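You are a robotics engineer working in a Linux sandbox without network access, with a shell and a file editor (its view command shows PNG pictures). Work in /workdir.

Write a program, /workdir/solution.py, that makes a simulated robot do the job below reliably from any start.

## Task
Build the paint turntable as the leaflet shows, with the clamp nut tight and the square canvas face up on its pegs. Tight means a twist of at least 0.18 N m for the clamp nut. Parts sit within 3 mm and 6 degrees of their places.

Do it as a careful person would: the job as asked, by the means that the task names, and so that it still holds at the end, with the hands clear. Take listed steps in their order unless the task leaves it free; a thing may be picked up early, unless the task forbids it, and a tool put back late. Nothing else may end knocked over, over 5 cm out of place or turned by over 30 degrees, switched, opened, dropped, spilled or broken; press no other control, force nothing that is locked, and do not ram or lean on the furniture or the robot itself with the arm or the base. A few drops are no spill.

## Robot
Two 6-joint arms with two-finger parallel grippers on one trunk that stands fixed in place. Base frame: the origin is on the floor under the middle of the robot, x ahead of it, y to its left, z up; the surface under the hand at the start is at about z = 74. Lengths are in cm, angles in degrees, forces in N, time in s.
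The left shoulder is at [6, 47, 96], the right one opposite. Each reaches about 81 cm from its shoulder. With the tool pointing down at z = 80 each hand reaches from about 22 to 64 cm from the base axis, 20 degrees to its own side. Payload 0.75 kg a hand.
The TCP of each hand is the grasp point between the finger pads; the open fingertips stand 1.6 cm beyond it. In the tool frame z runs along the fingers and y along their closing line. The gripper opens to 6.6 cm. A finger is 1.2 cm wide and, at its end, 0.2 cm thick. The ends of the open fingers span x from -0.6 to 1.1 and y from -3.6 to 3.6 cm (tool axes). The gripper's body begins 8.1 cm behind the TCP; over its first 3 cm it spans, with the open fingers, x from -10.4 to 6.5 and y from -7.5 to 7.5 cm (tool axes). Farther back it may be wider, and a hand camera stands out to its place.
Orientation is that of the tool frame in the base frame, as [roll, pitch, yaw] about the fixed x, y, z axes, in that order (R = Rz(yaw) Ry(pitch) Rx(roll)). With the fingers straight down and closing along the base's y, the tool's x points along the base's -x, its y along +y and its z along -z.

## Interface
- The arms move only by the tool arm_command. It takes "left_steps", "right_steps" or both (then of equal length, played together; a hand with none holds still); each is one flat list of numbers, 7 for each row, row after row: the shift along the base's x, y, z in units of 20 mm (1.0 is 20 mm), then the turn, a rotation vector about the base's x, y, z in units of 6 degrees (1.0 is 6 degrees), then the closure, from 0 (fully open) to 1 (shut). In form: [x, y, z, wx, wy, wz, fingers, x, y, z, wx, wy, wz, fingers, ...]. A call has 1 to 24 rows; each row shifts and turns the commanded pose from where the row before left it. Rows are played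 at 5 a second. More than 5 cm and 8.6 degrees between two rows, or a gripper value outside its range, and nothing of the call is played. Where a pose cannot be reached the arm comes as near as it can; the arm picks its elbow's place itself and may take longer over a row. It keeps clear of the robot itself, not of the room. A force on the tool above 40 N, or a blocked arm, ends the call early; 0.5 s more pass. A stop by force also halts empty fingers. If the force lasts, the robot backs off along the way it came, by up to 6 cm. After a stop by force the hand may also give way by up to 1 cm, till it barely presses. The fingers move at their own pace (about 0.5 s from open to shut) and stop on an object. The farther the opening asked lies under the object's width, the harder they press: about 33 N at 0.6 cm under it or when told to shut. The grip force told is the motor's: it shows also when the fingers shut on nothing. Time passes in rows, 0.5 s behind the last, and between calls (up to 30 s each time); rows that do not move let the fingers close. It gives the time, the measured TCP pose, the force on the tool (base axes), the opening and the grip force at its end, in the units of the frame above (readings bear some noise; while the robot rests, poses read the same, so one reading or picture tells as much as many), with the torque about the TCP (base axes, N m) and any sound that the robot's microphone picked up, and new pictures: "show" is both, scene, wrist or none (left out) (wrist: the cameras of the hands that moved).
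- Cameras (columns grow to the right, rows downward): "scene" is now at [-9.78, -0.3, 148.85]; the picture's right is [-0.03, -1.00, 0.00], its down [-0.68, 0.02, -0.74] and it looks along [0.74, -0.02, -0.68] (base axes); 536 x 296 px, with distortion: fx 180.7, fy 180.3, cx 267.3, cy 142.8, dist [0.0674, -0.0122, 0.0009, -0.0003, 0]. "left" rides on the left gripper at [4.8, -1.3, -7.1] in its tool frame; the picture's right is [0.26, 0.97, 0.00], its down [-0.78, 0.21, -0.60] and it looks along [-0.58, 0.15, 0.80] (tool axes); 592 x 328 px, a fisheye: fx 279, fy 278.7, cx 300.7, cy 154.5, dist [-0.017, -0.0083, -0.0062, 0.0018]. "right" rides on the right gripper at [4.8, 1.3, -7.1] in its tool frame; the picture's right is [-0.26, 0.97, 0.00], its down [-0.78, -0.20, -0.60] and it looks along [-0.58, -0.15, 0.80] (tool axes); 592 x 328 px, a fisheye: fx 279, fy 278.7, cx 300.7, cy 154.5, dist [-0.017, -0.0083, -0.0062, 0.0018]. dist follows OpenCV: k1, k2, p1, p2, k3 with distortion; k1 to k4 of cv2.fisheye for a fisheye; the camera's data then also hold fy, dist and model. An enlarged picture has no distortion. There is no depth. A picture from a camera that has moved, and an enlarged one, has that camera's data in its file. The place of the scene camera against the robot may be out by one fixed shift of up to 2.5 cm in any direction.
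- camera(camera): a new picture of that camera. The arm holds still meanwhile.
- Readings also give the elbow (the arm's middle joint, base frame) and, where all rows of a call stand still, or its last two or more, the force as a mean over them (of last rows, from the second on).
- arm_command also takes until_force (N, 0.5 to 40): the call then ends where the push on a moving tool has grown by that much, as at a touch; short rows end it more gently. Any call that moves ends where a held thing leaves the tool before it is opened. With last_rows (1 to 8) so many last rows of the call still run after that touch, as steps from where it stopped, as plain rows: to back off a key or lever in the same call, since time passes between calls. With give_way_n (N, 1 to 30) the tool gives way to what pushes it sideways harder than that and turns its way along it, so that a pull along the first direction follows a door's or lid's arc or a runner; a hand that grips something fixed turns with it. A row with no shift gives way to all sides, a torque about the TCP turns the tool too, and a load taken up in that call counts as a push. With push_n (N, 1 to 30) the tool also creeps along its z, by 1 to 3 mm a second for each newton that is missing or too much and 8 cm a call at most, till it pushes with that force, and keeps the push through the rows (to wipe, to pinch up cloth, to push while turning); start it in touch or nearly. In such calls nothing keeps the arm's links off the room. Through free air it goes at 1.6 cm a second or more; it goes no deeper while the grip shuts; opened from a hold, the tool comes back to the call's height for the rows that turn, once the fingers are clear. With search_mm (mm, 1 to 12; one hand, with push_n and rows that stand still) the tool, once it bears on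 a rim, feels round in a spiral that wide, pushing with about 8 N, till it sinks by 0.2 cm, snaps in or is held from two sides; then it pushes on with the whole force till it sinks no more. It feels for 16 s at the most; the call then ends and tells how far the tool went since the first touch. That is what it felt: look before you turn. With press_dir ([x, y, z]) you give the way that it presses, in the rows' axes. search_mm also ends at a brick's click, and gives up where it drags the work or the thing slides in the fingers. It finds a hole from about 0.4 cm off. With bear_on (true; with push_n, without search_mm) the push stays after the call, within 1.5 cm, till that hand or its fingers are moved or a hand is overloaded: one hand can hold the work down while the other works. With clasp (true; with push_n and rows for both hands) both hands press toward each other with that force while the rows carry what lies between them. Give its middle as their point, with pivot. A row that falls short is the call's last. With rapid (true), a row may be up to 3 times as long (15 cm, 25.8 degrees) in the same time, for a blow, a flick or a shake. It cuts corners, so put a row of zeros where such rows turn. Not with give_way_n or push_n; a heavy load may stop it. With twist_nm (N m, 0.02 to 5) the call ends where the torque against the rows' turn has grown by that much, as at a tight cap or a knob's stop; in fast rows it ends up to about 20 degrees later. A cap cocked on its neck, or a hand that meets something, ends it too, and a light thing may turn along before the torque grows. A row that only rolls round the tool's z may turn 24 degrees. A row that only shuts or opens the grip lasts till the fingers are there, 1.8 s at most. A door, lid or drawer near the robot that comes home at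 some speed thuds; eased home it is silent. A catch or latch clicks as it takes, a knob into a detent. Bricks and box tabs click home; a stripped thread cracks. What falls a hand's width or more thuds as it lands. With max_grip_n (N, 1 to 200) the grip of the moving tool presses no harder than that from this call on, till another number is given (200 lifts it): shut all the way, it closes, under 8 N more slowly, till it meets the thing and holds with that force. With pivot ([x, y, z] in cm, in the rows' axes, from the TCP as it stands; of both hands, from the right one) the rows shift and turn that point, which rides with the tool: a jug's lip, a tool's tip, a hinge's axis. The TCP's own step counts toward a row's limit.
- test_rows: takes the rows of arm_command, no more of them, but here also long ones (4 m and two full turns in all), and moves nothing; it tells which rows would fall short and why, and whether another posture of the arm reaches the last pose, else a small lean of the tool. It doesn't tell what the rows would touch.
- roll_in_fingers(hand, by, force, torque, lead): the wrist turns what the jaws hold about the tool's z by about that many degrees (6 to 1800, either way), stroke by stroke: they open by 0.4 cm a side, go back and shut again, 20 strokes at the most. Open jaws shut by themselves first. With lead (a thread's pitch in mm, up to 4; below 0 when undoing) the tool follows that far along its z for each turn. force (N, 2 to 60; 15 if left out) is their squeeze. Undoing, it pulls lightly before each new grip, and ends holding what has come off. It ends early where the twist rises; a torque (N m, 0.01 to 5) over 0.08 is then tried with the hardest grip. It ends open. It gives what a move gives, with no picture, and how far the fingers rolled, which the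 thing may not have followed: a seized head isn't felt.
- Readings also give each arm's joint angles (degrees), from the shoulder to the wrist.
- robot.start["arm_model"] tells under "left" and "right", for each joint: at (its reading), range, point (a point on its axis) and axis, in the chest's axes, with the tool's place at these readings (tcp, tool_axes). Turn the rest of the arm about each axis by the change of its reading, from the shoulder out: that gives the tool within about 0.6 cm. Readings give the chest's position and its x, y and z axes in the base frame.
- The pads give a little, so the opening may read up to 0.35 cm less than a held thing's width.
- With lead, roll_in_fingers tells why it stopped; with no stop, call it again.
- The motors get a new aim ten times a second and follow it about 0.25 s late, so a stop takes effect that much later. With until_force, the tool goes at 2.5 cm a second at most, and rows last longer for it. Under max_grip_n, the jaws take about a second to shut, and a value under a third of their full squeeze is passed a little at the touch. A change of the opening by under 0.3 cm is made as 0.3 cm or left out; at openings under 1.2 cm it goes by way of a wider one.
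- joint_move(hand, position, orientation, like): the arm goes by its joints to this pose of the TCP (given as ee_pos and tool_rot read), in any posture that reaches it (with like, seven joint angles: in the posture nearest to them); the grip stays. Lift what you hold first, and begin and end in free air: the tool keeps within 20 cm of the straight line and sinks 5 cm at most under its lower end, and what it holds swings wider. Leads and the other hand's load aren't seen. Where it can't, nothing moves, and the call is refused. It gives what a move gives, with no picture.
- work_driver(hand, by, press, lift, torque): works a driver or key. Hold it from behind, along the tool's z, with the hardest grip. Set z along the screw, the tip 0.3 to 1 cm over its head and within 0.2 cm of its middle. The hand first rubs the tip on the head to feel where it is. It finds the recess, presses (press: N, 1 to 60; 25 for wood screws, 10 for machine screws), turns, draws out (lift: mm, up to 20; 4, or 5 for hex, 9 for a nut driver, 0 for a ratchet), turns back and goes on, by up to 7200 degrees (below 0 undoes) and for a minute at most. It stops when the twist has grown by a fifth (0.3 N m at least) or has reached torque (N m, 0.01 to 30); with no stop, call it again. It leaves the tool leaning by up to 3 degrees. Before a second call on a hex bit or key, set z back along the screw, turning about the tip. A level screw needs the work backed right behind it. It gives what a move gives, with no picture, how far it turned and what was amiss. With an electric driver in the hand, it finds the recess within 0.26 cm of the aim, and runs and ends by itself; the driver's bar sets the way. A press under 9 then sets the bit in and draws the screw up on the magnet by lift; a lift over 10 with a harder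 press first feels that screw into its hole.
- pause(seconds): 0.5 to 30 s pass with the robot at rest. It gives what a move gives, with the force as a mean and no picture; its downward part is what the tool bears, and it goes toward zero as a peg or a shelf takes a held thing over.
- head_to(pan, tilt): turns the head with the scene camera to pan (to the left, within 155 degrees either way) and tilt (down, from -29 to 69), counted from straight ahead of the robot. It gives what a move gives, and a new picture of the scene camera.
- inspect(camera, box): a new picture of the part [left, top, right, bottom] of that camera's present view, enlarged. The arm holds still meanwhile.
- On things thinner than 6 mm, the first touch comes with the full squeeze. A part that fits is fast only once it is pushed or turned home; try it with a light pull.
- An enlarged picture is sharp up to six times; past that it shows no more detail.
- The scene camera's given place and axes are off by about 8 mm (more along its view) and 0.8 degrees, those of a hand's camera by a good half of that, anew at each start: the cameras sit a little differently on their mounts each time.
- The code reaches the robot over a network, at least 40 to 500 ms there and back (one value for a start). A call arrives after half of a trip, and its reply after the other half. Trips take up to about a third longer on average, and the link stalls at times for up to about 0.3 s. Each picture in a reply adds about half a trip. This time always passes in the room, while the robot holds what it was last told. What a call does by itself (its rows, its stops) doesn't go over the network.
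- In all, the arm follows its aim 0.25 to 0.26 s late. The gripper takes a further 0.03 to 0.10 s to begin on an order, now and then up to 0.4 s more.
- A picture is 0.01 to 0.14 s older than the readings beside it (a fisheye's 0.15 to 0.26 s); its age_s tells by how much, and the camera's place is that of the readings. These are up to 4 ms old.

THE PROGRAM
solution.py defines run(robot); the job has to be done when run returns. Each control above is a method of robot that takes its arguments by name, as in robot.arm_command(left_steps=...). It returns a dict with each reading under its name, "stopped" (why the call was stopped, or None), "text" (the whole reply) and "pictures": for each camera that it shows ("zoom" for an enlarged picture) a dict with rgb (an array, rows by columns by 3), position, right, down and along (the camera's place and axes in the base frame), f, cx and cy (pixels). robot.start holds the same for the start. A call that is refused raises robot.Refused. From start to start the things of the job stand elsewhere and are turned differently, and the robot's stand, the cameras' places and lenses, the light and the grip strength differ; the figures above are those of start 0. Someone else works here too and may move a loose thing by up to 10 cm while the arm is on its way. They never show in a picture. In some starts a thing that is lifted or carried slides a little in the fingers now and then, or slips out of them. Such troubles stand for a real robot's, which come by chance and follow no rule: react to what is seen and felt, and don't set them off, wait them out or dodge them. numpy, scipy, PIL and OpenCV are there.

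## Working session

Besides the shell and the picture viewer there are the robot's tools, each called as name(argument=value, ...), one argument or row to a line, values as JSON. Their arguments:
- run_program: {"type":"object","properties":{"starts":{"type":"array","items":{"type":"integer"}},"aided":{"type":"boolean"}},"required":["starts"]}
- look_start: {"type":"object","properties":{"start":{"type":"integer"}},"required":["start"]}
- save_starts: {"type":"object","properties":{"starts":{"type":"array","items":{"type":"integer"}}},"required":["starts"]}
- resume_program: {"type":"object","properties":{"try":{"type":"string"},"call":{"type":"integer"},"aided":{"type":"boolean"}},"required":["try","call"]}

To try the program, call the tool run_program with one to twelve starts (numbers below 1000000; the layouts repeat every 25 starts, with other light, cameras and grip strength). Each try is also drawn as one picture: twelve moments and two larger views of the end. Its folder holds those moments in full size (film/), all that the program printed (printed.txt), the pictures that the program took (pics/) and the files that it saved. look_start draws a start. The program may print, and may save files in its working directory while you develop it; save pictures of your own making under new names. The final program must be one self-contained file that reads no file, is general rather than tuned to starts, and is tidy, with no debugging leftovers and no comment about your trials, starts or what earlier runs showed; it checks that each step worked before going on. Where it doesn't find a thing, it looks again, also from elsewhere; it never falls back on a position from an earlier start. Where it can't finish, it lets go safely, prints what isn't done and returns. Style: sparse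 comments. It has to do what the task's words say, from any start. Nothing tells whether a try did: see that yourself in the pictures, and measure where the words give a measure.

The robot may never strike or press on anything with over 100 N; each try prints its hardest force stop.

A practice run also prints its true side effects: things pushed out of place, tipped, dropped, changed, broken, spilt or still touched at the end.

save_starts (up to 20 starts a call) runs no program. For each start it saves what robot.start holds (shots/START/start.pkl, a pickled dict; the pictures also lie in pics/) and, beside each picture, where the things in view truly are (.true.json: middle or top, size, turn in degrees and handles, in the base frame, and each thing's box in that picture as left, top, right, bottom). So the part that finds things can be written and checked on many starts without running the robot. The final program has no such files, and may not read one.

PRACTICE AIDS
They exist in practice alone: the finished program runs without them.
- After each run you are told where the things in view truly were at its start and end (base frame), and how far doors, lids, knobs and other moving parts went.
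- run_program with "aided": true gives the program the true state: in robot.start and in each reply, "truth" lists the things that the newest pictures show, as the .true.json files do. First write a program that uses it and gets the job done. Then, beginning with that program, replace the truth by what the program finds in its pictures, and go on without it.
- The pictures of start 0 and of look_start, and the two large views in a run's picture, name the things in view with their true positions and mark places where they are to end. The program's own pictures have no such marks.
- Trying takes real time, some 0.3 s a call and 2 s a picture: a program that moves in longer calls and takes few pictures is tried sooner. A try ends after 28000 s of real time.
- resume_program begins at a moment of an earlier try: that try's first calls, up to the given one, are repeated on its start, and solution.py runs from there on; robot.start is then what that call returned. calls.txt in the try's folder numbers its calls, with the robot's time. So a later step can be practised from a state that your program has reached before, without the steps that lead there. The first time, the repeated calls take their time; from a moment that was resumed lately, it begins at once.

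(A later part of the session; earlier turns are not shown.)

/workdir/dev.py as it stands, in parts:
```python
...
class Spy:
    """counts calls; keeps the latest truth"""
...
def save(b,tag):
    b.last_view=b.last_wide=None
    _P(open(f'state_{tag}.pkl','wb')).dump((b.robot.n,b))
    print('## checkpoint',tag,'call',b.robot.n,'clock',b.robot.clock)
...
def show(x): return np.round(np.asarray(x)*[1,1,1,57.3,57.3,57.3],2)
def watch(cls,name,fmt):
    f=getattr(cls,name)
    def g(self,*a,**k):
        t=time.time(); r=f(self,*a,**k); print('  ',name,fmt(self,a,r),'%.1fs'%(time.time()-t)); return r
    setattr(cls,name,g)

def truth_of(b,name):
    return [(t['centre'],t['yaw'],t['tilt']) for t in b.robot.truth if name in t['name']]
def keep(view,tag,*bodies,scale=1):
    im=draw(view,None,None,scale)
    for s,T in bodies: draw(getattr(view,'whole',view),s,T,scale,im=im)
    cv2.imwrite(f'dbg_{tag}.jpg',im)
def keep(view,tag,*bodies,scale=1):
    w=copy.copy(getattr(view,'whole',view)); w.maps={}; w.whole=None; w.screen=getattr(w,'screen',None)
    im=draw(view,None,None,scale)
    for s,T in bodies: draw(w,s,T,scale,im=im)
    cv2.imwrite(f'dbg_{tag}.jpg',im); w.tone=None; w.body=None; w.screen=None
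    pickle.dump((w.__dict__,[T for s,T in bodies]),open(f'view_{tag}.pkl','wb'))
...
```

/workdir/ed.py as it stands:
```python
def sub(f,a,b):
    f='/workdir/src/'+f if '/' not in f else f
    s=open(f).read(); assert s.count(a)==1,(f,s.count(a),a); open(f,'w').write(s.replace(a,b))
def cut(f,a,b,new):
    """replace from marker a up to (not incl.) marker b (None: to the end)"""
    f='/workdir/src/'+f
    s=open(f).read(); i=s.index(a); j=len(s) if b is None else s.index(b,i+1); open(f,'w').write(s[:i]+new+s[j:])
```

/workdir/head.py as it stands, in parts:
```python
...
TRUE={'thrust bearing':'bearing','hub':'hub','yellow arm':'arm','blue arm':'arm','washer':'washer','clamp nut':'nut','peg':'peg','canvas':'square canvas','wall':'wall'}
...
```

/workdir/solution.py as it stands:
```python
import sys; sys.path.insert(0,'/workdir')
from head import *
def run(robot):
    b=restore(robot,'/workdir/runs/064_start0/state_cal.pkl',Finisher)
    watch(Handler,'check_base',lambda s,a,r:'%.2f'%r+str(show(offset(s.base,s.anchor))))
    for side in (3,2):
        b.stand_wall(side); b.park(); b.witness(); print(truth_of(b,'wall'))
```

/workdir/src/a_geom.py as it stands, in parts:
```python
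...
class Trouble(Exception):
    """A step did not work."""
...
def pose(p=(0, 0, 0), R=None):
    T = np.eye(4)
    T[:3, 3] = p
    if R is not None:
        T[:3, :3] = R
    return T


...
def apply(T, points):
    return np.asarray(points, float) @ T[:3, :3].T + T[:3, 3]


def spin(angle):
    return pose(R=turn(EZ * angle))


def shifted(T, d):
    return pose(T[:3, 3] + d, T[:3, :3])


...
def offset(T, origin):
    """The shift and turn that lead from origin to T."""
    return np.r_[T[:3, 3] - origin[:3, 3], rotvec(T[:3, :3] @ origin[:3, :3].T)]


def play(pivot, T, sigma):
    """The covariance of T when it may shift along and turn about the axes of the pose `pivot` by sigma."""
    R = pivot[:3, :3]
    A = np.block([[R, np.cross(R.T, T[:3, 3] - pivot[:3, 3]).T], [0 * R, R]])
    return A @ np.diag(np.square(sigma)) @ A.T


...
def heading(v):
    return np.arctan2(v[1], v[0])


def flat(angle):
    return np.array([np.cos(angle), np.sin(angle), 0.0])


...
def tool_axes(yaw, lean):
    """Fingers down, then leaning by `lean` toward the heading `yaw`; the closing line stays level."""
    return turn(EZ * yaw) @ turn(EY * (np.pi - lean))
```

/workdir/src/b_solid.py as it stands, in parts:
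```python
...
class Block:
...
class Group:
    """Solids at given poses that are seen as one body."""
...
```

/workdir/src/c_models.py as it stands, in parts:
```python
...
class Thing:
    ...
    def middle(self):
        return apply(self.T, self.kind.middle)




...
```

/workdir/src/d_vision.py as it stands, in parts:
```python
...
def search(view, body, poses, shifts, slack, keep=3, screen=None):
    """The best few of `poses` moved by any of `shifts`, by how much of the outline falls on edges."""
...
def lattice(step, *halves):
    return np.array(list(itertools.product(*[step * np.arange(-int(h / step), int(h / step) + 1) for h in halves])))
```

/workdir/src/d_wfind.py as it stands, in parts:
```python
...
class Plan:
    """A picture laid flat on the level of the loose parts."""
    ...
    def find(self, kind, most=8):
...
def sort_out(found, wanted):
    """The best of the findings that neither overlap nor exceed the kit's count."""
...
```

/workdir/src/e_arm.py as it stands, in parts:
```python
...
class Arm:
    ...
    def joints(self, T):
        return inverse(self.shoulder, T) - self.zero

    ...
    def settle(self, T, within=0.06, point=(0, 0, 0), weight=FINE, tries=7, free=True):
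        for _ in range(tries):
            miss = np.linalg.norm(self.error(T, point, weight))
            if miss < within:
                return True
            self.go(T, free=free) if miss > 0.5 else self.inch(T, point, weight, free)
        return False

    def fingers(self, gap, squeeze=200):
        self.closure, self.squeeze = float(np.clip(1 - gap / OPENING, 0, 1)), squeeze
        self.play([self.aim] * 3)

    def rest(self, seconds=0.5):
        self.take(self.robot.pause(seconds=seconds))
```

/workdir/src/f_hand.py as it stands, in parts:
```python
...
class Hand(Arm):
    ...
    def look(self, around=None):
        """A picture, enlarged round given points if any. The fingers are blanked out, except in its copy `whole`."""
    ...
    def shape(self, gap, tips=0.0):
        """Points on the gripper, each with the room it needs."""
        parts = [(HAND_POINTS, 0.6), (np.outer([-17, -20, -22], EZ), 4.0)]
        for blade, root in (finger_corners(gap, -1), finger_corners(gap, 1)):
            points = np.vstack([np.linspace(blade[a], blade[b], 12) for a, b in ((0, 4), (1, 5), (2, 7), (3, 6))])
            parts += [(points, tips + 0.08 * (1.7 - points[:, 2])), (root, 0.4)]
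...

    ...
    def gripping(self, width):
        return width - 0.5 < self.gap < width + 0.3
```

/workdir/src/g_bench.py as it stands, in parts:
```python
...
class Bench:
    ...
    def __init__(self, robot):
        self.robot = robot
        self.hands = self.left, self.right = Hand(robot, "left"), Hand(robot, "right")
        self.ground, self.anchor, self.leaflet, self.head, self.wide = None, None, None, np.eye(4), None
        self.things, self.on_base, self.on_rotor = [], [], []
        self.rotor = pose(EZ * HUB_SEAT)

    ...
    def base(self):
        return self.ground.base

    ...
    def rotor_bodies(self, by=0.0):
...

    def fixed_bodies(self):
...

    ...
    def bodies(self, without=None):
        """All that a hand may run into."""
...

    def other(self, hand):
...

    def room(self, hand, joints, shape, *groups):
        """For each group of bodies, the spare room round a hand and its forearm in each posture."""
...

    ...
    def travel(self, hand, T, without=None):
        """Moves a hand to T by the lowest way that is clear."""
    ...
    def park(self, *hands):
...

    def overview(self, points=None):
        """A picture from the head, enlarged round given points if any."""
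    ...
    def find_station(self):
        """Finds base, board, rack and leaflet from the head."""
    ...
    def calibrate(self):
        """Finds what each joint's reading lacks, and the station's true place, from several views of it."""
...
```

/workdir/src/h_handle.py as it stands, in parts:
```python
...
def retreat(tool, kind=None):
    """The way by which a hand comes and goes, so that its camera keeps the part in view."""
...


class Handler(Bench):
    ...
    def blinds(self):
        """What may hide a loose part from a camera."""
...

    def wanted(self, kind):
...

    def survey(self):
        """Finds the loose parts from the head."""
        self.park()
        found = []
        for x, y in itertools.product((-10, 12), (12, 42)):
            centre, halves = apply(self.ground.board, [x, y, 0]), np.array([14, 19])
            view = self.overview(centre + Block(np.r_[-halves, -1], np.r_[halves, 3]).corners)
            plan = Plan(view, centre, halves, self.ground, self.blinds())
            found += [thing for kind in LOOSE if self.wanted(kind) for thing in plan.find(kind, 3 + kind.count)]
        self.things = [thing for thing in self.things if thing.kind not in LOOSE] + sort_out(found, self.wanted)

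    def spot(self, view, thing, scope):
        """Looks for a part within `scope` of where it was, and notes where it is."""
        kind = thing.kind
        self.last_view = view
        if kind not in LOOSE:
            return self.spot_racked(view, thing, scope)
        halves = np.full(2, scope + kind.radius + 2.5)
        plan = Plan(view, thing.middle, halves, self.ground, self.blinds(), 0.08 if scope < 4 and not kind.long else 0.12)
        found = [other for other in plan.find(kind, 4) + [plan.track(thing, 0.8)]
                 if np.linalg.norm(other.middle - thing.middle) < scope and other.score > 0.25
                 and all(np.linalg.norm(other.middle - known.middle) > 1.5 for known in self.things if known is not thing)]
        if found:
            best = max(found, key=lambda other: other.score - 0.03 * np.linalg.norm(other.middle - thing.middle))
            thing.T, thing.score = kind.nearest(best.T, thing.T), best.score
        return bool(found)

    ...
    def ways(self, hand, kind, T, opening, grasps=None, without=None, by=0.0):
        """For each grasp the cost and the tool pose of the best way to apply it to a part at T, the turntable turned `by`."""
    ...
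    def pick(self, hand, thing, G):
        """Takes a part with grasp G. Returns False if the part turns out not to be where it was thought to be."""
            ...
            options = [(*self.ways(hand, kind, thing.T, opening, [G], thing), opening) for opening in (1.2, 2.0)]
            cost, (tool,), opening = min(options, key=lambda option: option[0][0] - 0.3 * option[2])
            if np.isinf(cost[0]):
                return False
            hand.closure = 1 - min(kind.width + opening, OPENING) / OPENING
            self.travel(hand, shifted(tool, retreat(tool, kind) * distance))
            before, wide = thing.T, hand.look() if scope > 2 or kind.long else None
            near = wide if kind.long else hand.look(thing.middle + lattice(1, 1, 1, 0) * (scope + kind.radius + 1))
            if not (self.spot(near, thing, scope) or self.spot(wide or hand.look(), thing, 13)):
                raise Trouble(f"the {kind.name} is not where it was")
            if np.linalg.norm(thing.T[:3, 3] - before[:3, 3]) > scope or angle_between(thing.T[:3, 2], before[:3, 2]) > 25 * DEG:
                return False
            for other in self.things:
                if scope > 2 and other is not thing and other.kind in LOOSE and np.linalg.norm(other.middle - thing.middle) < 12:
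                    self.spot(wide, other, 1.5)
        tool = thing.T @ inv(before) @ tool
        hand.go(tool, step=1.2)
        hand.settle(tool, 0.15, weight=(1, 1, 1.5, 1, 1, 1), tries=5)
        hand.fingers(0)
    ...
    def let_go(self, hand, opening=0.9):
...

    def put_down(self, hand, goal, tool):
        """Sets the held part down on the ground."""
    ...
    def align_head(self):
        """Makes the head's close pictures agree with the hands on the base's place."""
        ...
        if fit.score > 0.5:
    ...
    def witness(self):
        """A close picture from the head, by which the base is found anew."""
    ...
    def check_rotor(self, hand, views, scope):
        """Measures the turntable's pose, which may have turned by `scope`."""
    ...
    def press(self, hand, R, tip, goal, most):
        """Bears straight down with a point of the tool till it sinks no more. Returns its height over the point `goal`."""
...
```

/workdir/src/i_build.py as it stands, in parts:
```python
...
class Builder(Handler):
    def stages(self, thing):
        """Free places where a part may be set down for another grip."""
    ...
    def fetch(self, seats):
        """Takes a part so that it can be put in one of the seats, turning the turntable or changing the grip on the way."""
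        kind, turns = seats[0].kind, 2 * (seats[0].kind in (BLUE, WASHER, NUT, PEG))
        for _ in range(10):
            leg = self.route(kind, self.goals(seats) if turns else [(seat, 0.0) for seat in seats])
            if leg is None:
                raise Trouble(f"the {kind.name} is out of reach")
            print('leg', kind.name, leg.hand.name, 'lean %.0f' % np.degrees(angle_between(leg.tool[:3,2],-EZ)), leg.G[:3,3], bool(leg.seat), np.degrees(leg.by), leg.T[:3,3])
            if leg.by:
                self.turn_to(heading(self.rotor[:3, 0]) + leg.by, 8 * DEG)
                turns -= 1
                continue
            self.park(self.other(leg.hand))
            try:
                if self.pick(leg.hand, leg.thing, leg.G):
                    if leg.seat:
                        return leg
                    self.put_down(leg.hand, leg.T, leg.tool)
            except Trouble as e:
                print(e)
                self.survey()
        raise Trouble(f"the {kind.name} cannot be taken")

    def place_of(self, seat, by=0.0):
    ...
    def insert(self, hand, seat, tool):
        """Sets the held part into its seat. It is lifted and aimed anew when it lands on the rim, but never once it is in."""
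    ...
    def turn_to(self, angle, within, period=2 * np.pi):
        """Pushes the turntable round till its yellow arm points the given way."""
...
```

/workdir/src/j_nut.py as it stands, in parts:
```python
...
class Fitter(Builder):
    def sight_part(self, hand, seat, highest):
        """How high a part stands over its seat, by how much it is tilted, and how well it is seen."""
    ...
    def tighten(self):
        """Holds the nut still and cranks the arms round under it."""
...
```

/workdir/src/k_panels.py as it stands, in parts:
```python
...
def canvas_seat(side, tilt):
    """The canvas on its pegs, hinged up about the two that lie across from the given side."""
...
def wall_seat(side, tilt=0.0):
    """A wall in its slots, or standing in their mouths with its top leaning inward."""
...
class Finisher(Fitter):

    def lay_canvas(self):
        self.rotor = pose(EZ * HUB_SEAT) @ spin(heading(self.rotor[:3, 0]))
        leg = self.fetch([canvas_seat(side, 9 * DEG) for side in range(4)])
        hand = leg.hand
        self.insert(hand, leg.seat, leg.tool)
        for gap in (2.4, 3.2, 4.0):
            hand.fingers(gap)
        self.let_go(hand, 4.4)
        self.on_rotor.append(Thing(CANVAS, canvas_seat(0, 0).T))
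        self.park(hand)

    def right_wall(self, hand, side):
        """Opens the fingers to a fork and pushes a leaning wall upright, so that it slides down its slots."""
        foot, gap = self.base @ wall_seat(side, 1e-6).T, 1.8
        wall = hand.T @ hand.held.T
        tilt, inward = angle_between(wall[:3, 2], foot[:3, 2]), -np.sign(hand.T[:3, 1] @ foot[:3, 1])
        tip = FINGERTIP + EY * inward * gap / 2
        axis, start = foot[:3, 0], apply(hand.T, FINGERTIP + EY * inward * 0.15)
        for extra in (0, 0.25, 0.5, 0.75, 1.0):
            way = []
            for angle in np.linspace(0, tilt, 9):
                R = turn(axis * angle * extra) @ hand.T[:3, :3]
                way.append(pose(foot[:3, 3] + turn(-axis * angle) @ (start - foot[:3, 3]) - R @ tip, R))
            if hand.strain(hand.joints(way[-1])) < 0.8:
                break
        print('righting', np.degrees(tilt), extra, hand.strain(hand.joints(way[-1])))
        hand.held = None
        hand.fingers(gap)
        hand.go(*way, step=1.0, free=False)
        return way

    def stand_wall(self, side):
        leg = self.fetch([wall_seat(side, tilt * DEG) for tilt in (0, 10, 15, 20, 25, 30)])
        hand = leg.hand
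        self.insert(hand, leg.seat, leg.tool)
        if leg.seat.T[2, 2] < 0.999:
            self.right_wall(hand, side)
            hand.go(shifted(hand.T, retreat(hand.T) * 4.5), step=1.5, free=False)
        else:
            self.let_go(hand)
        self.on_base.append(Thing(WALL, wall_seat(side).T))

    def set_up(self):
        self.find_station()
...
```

```bash
cd /workdir && for r in 037 038 041 042; do echo "=== $r"; cat runs/${r}_start0/solution.py | head -70; done; tail -40 runs/037_start0/printed.txt
```

```text
=== 037
import sys,time; sys.path.insert(0,'/workdir')
from dev import *
def run(robot):
    b=restore(robot,'/workdir/runs/033_start0/state_tip.pkl',Handler)
    o=b.left; h=b.right; P=apply(b.base,[0,0,SPINDLE]); ims=[]
    old=h.friction; h.friction=Friction(); h.friction.state[:,0]=old.state[:6]
    o.closure=0; o.go(shifted(o.T,[-6,8,4]))
    def pic(): ims.append(draw(o.look(P+Block((-1.2,-1.2,-2),(1.2,1.2,1)).corners),None,None))
    tip=np.array([0.2,0,1.7]); R=tool_axes(heading(P-h.shoulder),0); at=lambda z: pose(apply(b.base,[0,0,z])-R@tip,R)
    h.closure=1-2.0/6.6; h.go(shifted(h.T,EZ*4),at(9)); b.check_base(h,h.look()); h.settle(at(5.9),0.07,tip); pic(); f=0; print(h.read/DEG)
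    for k in range(26):
        z=(inv(b.base)@h.T@pose(tip))[2,3]; h.lean_on(at(z-0.25),-EZ*f,tip)
        now=(inv(b.base)@h.T@pose(tip))[:3,3]; f=np.clip(f+(now[2]-z+0.25)*9,0,28)
        if k%5==4: pic()
        else: o.snap([0,0,592,328])
        print(now.round(2),'%.1f'%f,h.reply['right_mean force'],truth_of(b,'bearing')[0])
        if now[2]<2.9: break
    mont(ims,'/workdir/tmp/m.png',3,0.6)
=== 038
import sys,time; sys.path.insert(0,'/workdir')
from dev import *
def run(robot):
    b=restore(robot,'/workdir/runs/033_start0/state_tip.pkl',Handler)
    o=b.left; h=b.right; P=apply(b.base,[0,0,SPINDLE]); ims=[]
    old=h.friction; h.friction=Friction(); h.friction.state[:,0]=old.state[:6]
    o.closure=0; o.go(shifted(o.T,[-6,8,4]))
    l0=Arm.lean_on
    def lo(s,T,F,p):
        l0(s,T,F,p); o.snap([0,0,592,328]); print((inv(b.base)@s.T@pose(p))[:3,3].round(2),'%.0f'%-F[2],s.reply['right_mean force'],truth_of(b,'bearing')[0][0][2],truth_of(b,'bearing')[0][2])
    Arm.lean_on=lo
    tip=np.array([0.7,0,1.7]); R=tool_axes(heading(P-h.shoulder),20*DEG); at=lambda z: pose(apply(b.base,[0,0,z])-R@tip,R)
    h.closure=1-2.0/6.6; h.go(shifted(h.T,EZ*4),at(9)); b.check_base(h,h.look()); h.settle(at(5.9),0.07,tip)
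    print(b.press(h,R,tip,apply(b.base,[0,0,2.8]),27))
    h.go(shifted(h.T,EZ*5),free=False); b.on_base.append(Thing(BEARING,pose(EZ*BOSS))); b.park(); save(b,'bearing')
=== 041
import sys,time; sys.path.insert(0,'/workdir')
from dev import *
def run(robot):
    b=restore(robot,'/workdir/runs/038_start0/state_bearing.pkl',Builder)
    watch(Handler,'check_load',lambda s,a,r:'%.2f'%r+str(show(offset(a[0].held.T,pose()))))
    watch(Handler,'check_base',lambda s,a,r:'%.2f'%r+str(show(offset(s.base,s.ground.board))))
    watch(Handler,'spot',lambda s,a,r:str(r)+' %.2f'%a[1].score+str(a[1].T[:3,3]))
    watch(Arm,'inch',lambda s,a,r:str(show(offset(s.T,a[0])))+str(s.T[2,3].round(2)))
    goal=lambda: b.base@b.rotor
    h,tool=b.fetch(HUB,[goal()]); keep(b.last_view,'load0',(HUB.solid,h.T@h.held.T))
    entry=1.8
    tool=b.aimed(h,goal(),tool)
    b.travel(h,shifted(tool,EZ*(entry+1.6)))
    b.measure(h)
    tool=b.aimed(h,goal(),tool)
    h.settle(shifted(tool,EZ*(entry+0.6)),0.12,h.held.T[:3,3])
    b.measure(h); keep(b.last_view,'load1',(HUB.solid,h.T@h.held.T),(BASE,b.base))
    tool=b.aimed(h,goal(),tool)
    b.tool=tool; save(b,'hubhover')
    print('left',b.lower(h,tool,entry))
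    b.check_load(h,b.load_view(h)); keep(b.last_view,'load2',(HUB.solid,h.T@h.held.T),(BASE,b.base))
    print(truth_of(b,'hub'),inv(b.base)@h.T@h.held.T)
    save(b,'hublow')
=== 042
import sys,time; sys.path.insert(0,'/workdir')
from dev import *
def run(robot):
    b=restore(robot,'/workdir/runs/041_start0/state_hublow.pkl',Builder)
    watch(Handler,'check_load',lambda s,a,r:'%.2f'%r+str(show(offset(a[0].held.T,pose()))))
    watch(Handler,'check_base',lambda s,a,r:'%.2f'%r+str(show(offset(s.base,s.ground.board))))
    watch(Handler,'check_rotor',lambda s,a,r:'%.2f'%r+str(show(offset(s.rotor,pose()))))
    watch(Handler,'spot',lambda s,a,r:str(r)+' %.2f'%a[1].score+str(a[1].T[:3,3]))
    watch(Arm,'inch',lambda s,a,r:str(show(offset(s.T,a[0])))+str(s.T[2,3].round(2)))
    h=b.left; b.let_go(h); b.on_rotor.append(Thing(HUB,pose()))
    b.check_base(h,h.look()); b.check_rotor(h,h.look(apply(b.base@b.rotor,HUB_MODEL.bounds.corners)),45*DEG); print(truth_of(b,'hub'))
    keep(b.last_view,'rotor',(Group(b.turning_parts()),b.base@b.rotor))
    b.rotor=level(b.rotor,2.8); b.rotor[:2,3]=0
    save(b,'hub')
    seats=[pose(EZ*FLANGE)@spin(k*np.pi/2) for k in range(2)]
    h,tool=b.fetch(YELLOW,[b.base@b.rotor@S for S in seats]); keep(b.last_view,'load0',(YELLOW.solid,h.T@h.held.T))
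    S=min(seats,key=lambda S:np.abs(offset(YELLOW.nearest(b.base@b.rotor@S,tool@h.held.T),tool@h.held.T)[3:]).sum())
    goal=lambda: b.base@b.rotor@S
    tool=b.bring(h,tool,goal,STUD-FLANGE); keep(b.last_view,'load1',(YELLOW.solid,h.T@h.held.T),(Group(b.turning_parts()),b.base@b.rotor))
    v=h.look(apply(h.T@h.held.T,lattice(2.5,2.5,2.5,2.5))); keep(v,'load1z',(YELLOW.solid,h.T@h.held.T),(Group(b.turning_parts()),b.base@b.rotor))
    b.tool=tool; b.S=S; save(b,'yhover')
    print('left',b.lower(h,tool,1.2))
    b.check_load(h,b.load_view(h)); keep(b.last_view,'load2',(YELLOW.solid,h.T@h.held.T))
    print(truth_of(b,'arm'),inv(b.base)@h.T@h.held.T)
    save(b,'ylow')
[47.81 62.77 31.59 -1.89 86.81  1.4 ]
[0.16 0.02 5.64] 0.6 [-0.9, -0.7, 0.52] ([45.7, -4.0, 79.7], 133.0, 2)
[0.15 0.02 5.6 ] 2.5 [0.24, 0.33, 0.73] ([45.7, -4.0, 79.7], 133.0, 2)
[ 0.02 -0.    5.41] 3.0 [0.73, 0.71, 1.84] ([45.7, -4.0, 79.7], 133.0, 1)
[ 0.05 -0.01  5.12] 2.7 [-1.48, -1.37, 5.17] ([45.8, -4.0, 79.5], 133.0, 0)
[ 0.06 -0.02  5.03] 4.1 [3.27, 3.89, 10.26] ([45.8, -4.0, 79.4], 133.0, 0)
[ 0.03 -0.06  5.04] 6.4 [-2.97, -2.66, 5.7] ([45.8, -4.0, 79.4], 133.0, 0)
[ 0.06 -0.03  5.  ] 8.3 [0.92, 0.65, 11.19] ([45.8, -4.0, 79.3], 133.0, 0)
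[ 0.05 -0.03  5.01] 10.6 [1.82, 1.77, 11.65] ([45.8, -4.0, 79.3], 133.0, 0)
[ 0.06 -0.02  4.99] 12.8 [-0.46, -0.23, 11.41] ([45.8, -4.0, 79.3], 133.0, 0)
[ 0.   -0.07  4.69] 12.3 [-0.89, -0.86, 11.48] ([45.8, -4.0, 79.0], 133.0, 0)
[ 0.02 -0.07  4.55] 13.2 [-1.45, -1.68, 13.18] ([45.8, -4.0, 78.9], 133.0, 0)
[ 0.01 -0.05  4.49] 14.9 [0.57, 0.62, 13.2] ([45.8, -4.0, 78.8], 133.0, 0)
[ 0.02 -0.09  4.05] 13.2 [-2.18, -2.47, 12.94] ([45.8, -4.0, 78.4], 133.0, 0)
[ 0.03 -0.06  3.69] 12.3 [-2.75, -2.93, 12.76] ([45.8, -4.0, 78.0], 133.0, 1)
[ 0.08 -0.02  3.36] 11.5 [1.63, 1.8, 13.04] ([45.8, -4.0, 77.7], 133.0, 0)
[ 0.02 -0.04  2.86] 9.3 [3.92, 4.18, 12.47] ([45.8, -4.0, 77.2], 133.0, 0)
```

```bash
cd /workdir && ls -ld --time-style=full-iso runs/019_start* runs/008_start* && for d in runs/019_start*; do ls -l --time-style=full-iso $d/pics | sed -n '2p;$p' | awk '{print $7,$9}' | tr '\n' ' '; echo $d; done; ls runs/066_start0; cat runs/066_start0/solution.py; df -h /workdir | tail -1; du -sh runs
```

```text
drwxr-xr-x 4 agent agent 4096 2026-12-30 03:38:50.359878107 +0000 runs/008_start0
drwxr-xr-x 4 agent agent 4096 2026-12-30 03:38:45.683878317 +0000 runs/008_start1
drwxr-xr-x 4 agent agent 4096 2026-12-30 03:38:43.079878434 +0000 runs/008_start3
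drwxr-xr-x 4 agent agent 4096 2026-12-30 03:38:55.879877860 +0000 runs/008_start4
drwxr-xr-x 4 agent agent 4096 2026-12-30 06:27:14.507424341 +0000 runs/019_start1
drwxr-xr-x 4 agent agent 4096 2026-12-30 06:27:25.815423834 +0000 runs/019_start11
drwxr-xr-x 4 agent agent 4096 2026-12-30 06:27:17.311424216 +0000 runs/019_start16
drwxr-xr-x 4 agent agent 4096 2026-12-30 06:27:25.663423840 +0000 runs/019_start19
drwxr-xr-x 4 agent agent 4096 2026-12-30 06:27:15.243424308 +0000 runs/019_start3
drwxr-xr-x 4 agent agent 4096 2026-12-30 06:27:14.143424358 +0000 runs/019_start7
00:00:00.000000000 000_left.json 00:00:00.000000000 008_zoom.png runs/019_start1
00:00:00.000000000 000_left.json 00:00:00.000000000 008_zoom.png runs/019_start11
00:00:00.000000000 000_left.json 00:00:00.000000000 008_zoom.png runs/019_start16
00:00:00.000000000 000_left.json 00:00:00.000000000 008_zoom.png runs/019_start19
00:00:00.000000000 000_left.json 00:00:00.000000000 008_zoom.png runs/019_start3
00:00:00.000000000 000_left.json 00:00:00.000000000 008_zoom.png runs/019_start7
calls.txt
dbg_108_.jpg
dbg_108_w.jpg
dbg_62_.jpg
dbg_62_w.jpg
dbg_66_.jpg
dbg_66_w.jpg
dbg_69_.jpg
dbg_69_w.jpg
dbg_87_.jpg
dbg_87_w.jpg
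dbg_92_.jpg
dbg_92_w.jpg
film
film.png
pics
printed.txt
solution.py
view_108_.pkl
view_108_w.pkl
view_62_.pkl
view_62_w.pkl
view_66_.pkl
view_66_w.pkl
view_69_.pkl
view_69_w.pkl
view_87_.pkl
view_87_w.pkl
view_92_.pkl
view_92_w.pkl
import sys; sys.path.insert(0,'/workdir')
from head import *
def run(robot):
    b=restore(robot,'/workdir/runs/064_start0/state_cal.pkl',Finisher)
    watch(Handler,'check_base',lambda s,a,r:'%.2f'%r+str(show(offset(s.base,s.anchor))))
    for side in (3,2):
        b.stand_wall(side); b.park(); b.witness(); print(truth_of(b,'wall'))
/dev/vda        252G  3.9G   78G   5% /
1.7G	runs
```

```bash
cd /workdir && python - <<'EOF'
from ed import *
# --- survey with fallbacks
cut('h_handle.py','    def survey(self):','    def spot(self, view','''    def loose_in(self, view, centre, halves, kinds):
        plan = Plan(view, centre, halves, self.ground, self.blinds())
        return [thing for kind in kinds if self.wanted(kind) for thing in plan.find(kind, 3 + kind.count)
                if not any(kind is ghost.kind and np.linalg.norm(thing.middle - ghost.middle) < 2 for ghost in self.ghosts)]

    def survey(self, rows=(12, 42)):
        """Finds the loose parts from the head."""
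        self.park()
        found = []
        for x, y in itertools.product((-10, 12), rows):
            centre, halves = apply(self.ground.board, [x, y, 0]), np.array([14, 19])
            found += self.loose_in(self.overview(centre + Block(np.r_[-halves, -1], np.r_[halves, 3]).corners), centre, halves, LOOSE)
        self.things = [thing for thing in self.things if thing.kind not in LOOSE] + sort_out(found, self.wanted)

    def hover(self, hand, point, distance=7.0):
        """Brings a hand to where its camera looks down at a point."""
        for lean in range(10, 70, 8):
            T = pose(point, tool_axes(heading(point - hand.shoulder), lean * DEG))
            T = shifted(T, retreat(T) * distance)
            if hand.strain(hand.joints(T)) < 0.6 and self.room(hand, [hand.joints(T)], hand.shape(OPENING), self.bodies())[0][0] > 1:
                break
        self.park(self.other(hand))
        hand.closure = 0.0
        self.travel(hand, T)

    def hunt(self, kind):
        """Looks all over the table for a missing part, first from the head and then from the hands."""
        self.survey((-48, -18, 12, 42))
        for x, y in ((-14, 44), (-14, 24), (6, 44), (6, 24), (-10, 4), (8, 4), (-12, -16), (8, -16)):
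            if any(thing.kind is kind for thing in self.things):
                return
            hand, centre = self.left if y > 0 else self.right, apply(self.ground.board, [x, y, 0])
            try:
                self.hover(hand, centre, 19)
            except Trouble:
                continue
            found = [thing for thing in self.loose_in(hand.look(), centre, np.array([14, 14]), [kind]) if thing.score > 0.3]
            self.things = sort_out(self.things + found, self.wanted)

''')
sub('h_handle.py','''self.spot(wide or hand.look(), thing, 13)):
                raise''','''self.spot(wide or hand.look(), thing, 13)):
                self.ghosts.append(thing)
                raise''')
sub('g_bench.py','self.things, self.on_base, self.on_rotor = [], [], []','self.things, self.ghosts, self.on_base, self.on_rotor = [], [], [], []')
sub('i_build.py','''        for _ in range(10):
            leg = self.route''','''        for _ in range(10):
            if kind in LOOSE and not any(thing.kind is kind for thing in self.things):
                self.hunt(kind)
            if not any(thing.kind is kind for thing in self.things):
                self.ghosts = []
                raise Trouble(f"the {kind.name} is not to be found")
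            leg = self.route''')
cut('i_build.py','''            try:
                if self.pick(''','''        raise Trouble(f"the {kind.name} cannot be taken")''','''            if self.pick(leg.hand, leg.thing, leg.G):
                if leg.seat:
                    return leg
                self.put_down(leg.hand, leg.T, leg.tool)
''')
sub('f_hand.py','return width - 0.5 < self.gap < width + 0.3','return max(width - 0.5, 0.08) < self.gap < width + 0.3')
cut('k_panels.py','    def lay_canvas(self):','    def right_wall','''    def sight_built(self, view, seat, highest):
        """How a part lies against its seat in a picture from the head, and how well it is seen."""
        kind, place = seat.kind, self.place_of(seat)
        screen = Group([body for body in self.fixed_bodies() + self.rotor_bodies()
                        if body[0] is not kind.solid or np.linalg.norm(body[1][:3, 3] - place[:3, 3]) > 1])
        starts = [place] + search(view, kind.solid, [place], lattice(0.15, 0, 0, highest / 2) + EZ * highest / 2, 2, 2, screen)
        sigma = play(place, place, [0.15, 0.15, 0.6, 0.04, 0.04, 0.05])
        fit = max((Fit([view], kind.solid, T, sigma, (5, 3), place, screen) for T in starts), key=lambda f: f.score)
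        self.last_view, self.last_T = view, fit.T
        return offset(fit.T, place), fit.score

    def lay_canvas(self):
        self.rotor = pose(EZ * HUB_SEAT) @ spin(heading(self.rotor[:3, 0]))
        leg = self.fetch([canvas_seat(side, 9 * DEG) for side in range(4)])
        hand = leg.hand
        self.insert(hand, leg.seat, leg.tool)
        for gap in (2.4, 3.2, 4.0):
            hand.fingers(gap)
        self.let_go(hand, 4.4)
        self.on_rotor.append(Thing(CANVAS, canvas_seat(0, 0).T))
        self.park(hand)
        self.sight_built(self.witness(), canvas_seat(0, 0), 1.2)

''')
cut('k_panels.py','''        self.on_base.append(Thing(WALL, wall_seat(side).T))''',None,'''        self.on_base.append(Thing(WALL, wall_seat(side).T))
        self.sight_built(self.witness(), wall_seat(side), 3.0)
''')
open('src/l_job.py','w').write('''

# ---------------------------------------------------------------- the job

class Job(Finisher):

    def set_up(self):
        self.find_station()
        self.calibrate()
        self.align_head()
        self.survey()

    def install(self, seats):
        """Puts a loose part into one of the seats and checks that it stays there."""
        leg = self.fetch(seats)
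        self.insert(leg.hand, leg.seat, leg.tool)
        self.let_go(leg.hand)
        height, tilt, score = self.sight_part(leg.hand, leg.seat, leg.seat.entry + 0.3)
        if score < 0.25 or height > leg.seat.safe + 0.1:
            raise Trouble(f"the {leg.seat.kind.name} did not stay in its place")
        return leg.hand, leg.seat

    def perch_bearing(self):
        self.install([BEARING_SEAT])

    def press_bearing(self):
        """Presses the bearing down its spindle with both fingertips, as upright as the reach allows."""
        options = []
        for hand, lean in itertools.product(self.hands, range(0, 41, 2)):
            R = tool_axes(heading(self.base[:3, 3] - hand.shoulder), lean * DEG)
            tip = np.array([0.2 + 0.5 * min(lean / 6, 1), 0, FINGERTIP[2]])
            strain = max(hand.strain(hand.joints(pose(apply(self.base, z * EZ) - R @ tip, R))) for z in (2.5, 8.5))
            if strain < 0.95:
                options.append((lean / 10 + strain, hand, R, tip))
        _, hand, R, tip = min(options, key=first)
        self.park(self.other(hand))
        hand.closure = 0.0
        self.travel(hand, pose(apply(self.base, 9 * EZ) - R @ tip, R))
        for _ in range(4):
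            height, tilt, score = self.sight_part(hand, BEARING_SEAT, 3.0)
            if score < 0.25:
                raise Trouble("the bearing is not on its spindle")
            if height < 0.12:
                self.on_base.append(Thing(BEARING, BEARING_SEAT.T))
                return
            top = apply(self.base, EZ * HUB_SEAT) + 0.08 * flat(heading(self.base[:3, 3] - hand.shoulder)) * (R[2, 2] > -0.99)
            hand.fingers(2.0)
            hand.settle(pose(top + EZ * (height + 0.5) - R @ tip, R), 0.08, tip)
            self.press(hand, R, tip, top, 30)
            hand.go(pose(apply(self.base, 9 * EZ) - R @ tip, R), step=1.5, free=False)
            hand.fingers(OPENING)
        raise Trouble("the bearing does not go down")

    def fit_hub(self):
        hand, _ = self.install([HUB_PLACE])
        self.on_rotor.append(Thing(HUB, pose()))
        self.check_rotor(hand, [hand.look(apply(self.base @ self.rotor, HUB_MODEL.bounds.corners))], 45 * DEG)

    def fit_yellow(self):
        _, seat = self.install(YELLOW_SEATS)
        self.rotor = self.rotor @ spin(heading(seat.T[:3, 0]))
        self.on_rotor.append(Thing(YELLOW, YELLOW_SEATS[0].T))

    def fit(self, seat):
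        self.install([seat])
        self.on_rotor.append(Thing(seat.kind, seat.T))

    def tighten_nut(self):
        self.tighten()
        self.on_rotor.append(Thing(NUT, NUT_SEAT.T))

    def empty_holes(self):
        return [seat for seat in PEG_SEATS
                if not any(thing.kind is PEG and np.linalg.norm(thing.T[:3, 3] - seat.T[:3, 3]) < 1 for thing in self.on_rotor)]

    def fit_pegs(self):
        while self.empty_holes():
            _, seat = self.install(self.empty_holes())
            self.on_rotor.append(Thing(PEG, seat.T))
        self.turn_to(45 * DEG, 3 * DEG, np.pi)
        self.park()
        view = self.witness()
        for seat in PEG_SEATS:
            self.sight_built(view, seat, 0.9)

    def free_hands(self):
        """Sets down what the hands hold and draws them back."""
        for hand in self.hands:
            hand.rest()
            if hand.held and not hand.gripping(hand.held.kind.width):
                hand.held = None
            if hand.held:
                kind = hand.held.kind
                hand.go(shifted(hand.T, 4 * EZ), step=1.2, free=False)
                places = self.stages(Thing(kind, hand.T @ hand.held.T)) if kind in LOOSE else []
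                options = [(*self.ways(hand, kind, T, 0.6, [inv(hand.held.T)]), T) for T in places]
                cost, tools, T = min(options + [([np.inf], None, None)], key=lambda option: option[0][0])
                if np.isinf(cost[0]):
                    raise Trouble(f"there is no place to set the {kind.name} down")
                self.put_down(hand, T, tools[0])
            elif hand.T[2, 3] < BOARD + 18:
                hand.fingers(min(hand.gap + 1, OPENING))
                hand.go(shifted(hand.T, retreat(hand.T) * 4.5), step=1.5, free=False)
        self.park()

    def persist(self, step):
        for tries_left in range(5, -1, -1):
            try:
                return step()
            except (Trouble, self.robot.Refused) as trouble:
                print("Setback:", trouble)
                if not tries_left:
                    raise
                self.free_hands()
                self.witness()
                self.survey()

    def steps(self):
        return [("the bearing is not on the spindle", self.perch_bearing),
                ("the bearing is not pressed home", self.press_bearing),
                ("the hub is not fitted", self.fit_hub),
                ("the yellow arm is not fitted", self.fit_yellow),
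                ("the blue arm is not fitted", lambda: self.fit(BLUE_SEAT)),
                ("the washer is not fitted", lambda: self.fit(WASHER_SEAT)),
                ("the clamp nut is not on the stud", lambda: self.install([NUT_SEAT])),
                ("the clamp nut is not tight", self.tighten_nut),
                ("the pegs are not all in", self.fit_pegs),
                ("the canvas is not on its pegs", self.lay_canvas),
                ("the far wall is not in", lambda: self.stand_wall(3)),
                ("the left wall is not in", lambda: self.stand_wall(0)),
                ("the right wall is not in", lambda: self.stand_wall(2)),
                ("the near wall is not in", lambda: self.stand_wall(1))]
''')
open('head.py','a').write('''
def _sp(s,a,r):
    keep(s.last_view,f'{s.robot.n}_sight',(a[1].kind.solid,s.last_T))
    return f'{s.robot.n} {a[1].kind.name} h %.2f tilt %.1f score %.2f'%(r[0],r[1]/DEG,r[2])+str([t for t in truth_of(s,TRUE[a[1].kind.name]) if np.linalg.norm(t[0]-s.last_T[:3,3])<4])
def _sb(s,a,r):
    keep(s.last_view,f'{s.robot.n}_built{int(s.last_T[0,3])}{int(s.last_T[1,3])}',(a[1].kind.solid,s.last_T))
    return f'{s.robot.n} {a[1].kind.name} {show(r[0])} score %.2f'%r[1]+str([t for t in truth_of(s,TRUE[a[1].kind.name]) if np.linalg.norm(t[0]-apply(s.last_T,a[1].kind.middle))<4])
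def full(robot,first=0,last=99,b=None):
    import traceback,resource
    watch(Fitter,'sight_part',_sp); watch(Finisher,'sight_built',_sb)
    watch(Handler,'spot',lambda s,a,r:f'{s.robot.n} '+a[1].kind.name+' '+str(r)+' %.2f'%a[1].score+str(a[1].T[:3,3]))
    watch(Handler,'press',lambda s,a,r:'%.2f'%r)
    watch(Handler,'survey',lambda s,a,r:' '.join('%s%s%.2f'%(t.kind.name[:4],t.middle.round(1),t.score) for t in s.things if t.kind in LOOSE))
    t0=time.time(); done=[]
    try:
        if b is None: b=Job(Spy(robot)); b.set_up(); save(b,'cal')
        for k,(name,step) in enumerate(b.steps()):
            if first<=k<=last:
                b.persist(step); save(b,f's{k}'); done.append(k)
        b.park()
    except Exception: traceback.print_exc(file=sys.stdout)
    print('\\n'*3+'.'*1500+'\\nDONE',done,'calls',b.robot.n,'clock',b.robot.clock,'real %.0f cpu %.0f mem %d'%(time.time()-t0,time.process_time(),resource.getrusage(0).ru_maxrss/1000))
''')
open('solution.py','w').write('''import sys; sys.path.insert(0,'/workdir')
from head import *
def run(robot):
    full(robot)
''')
EOF
python -c "
from head import *
print('ok')"; sed -i "s/'\\\\n'\*3+'.'\*1500+//" head.py; tail -3 head.py
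```

```text
ok
        b.park()
    except Exception: traceback.print_exc(file=sys.stdout)
    print('\nDONE',done,'calls',b.robot.n,'clock',b.robot.clock,'real %.0f cpu %.0f mem %d'%(time.time()-t0,time.process_time(),resource.getrusage(0).ru_maxrss/1000))
```

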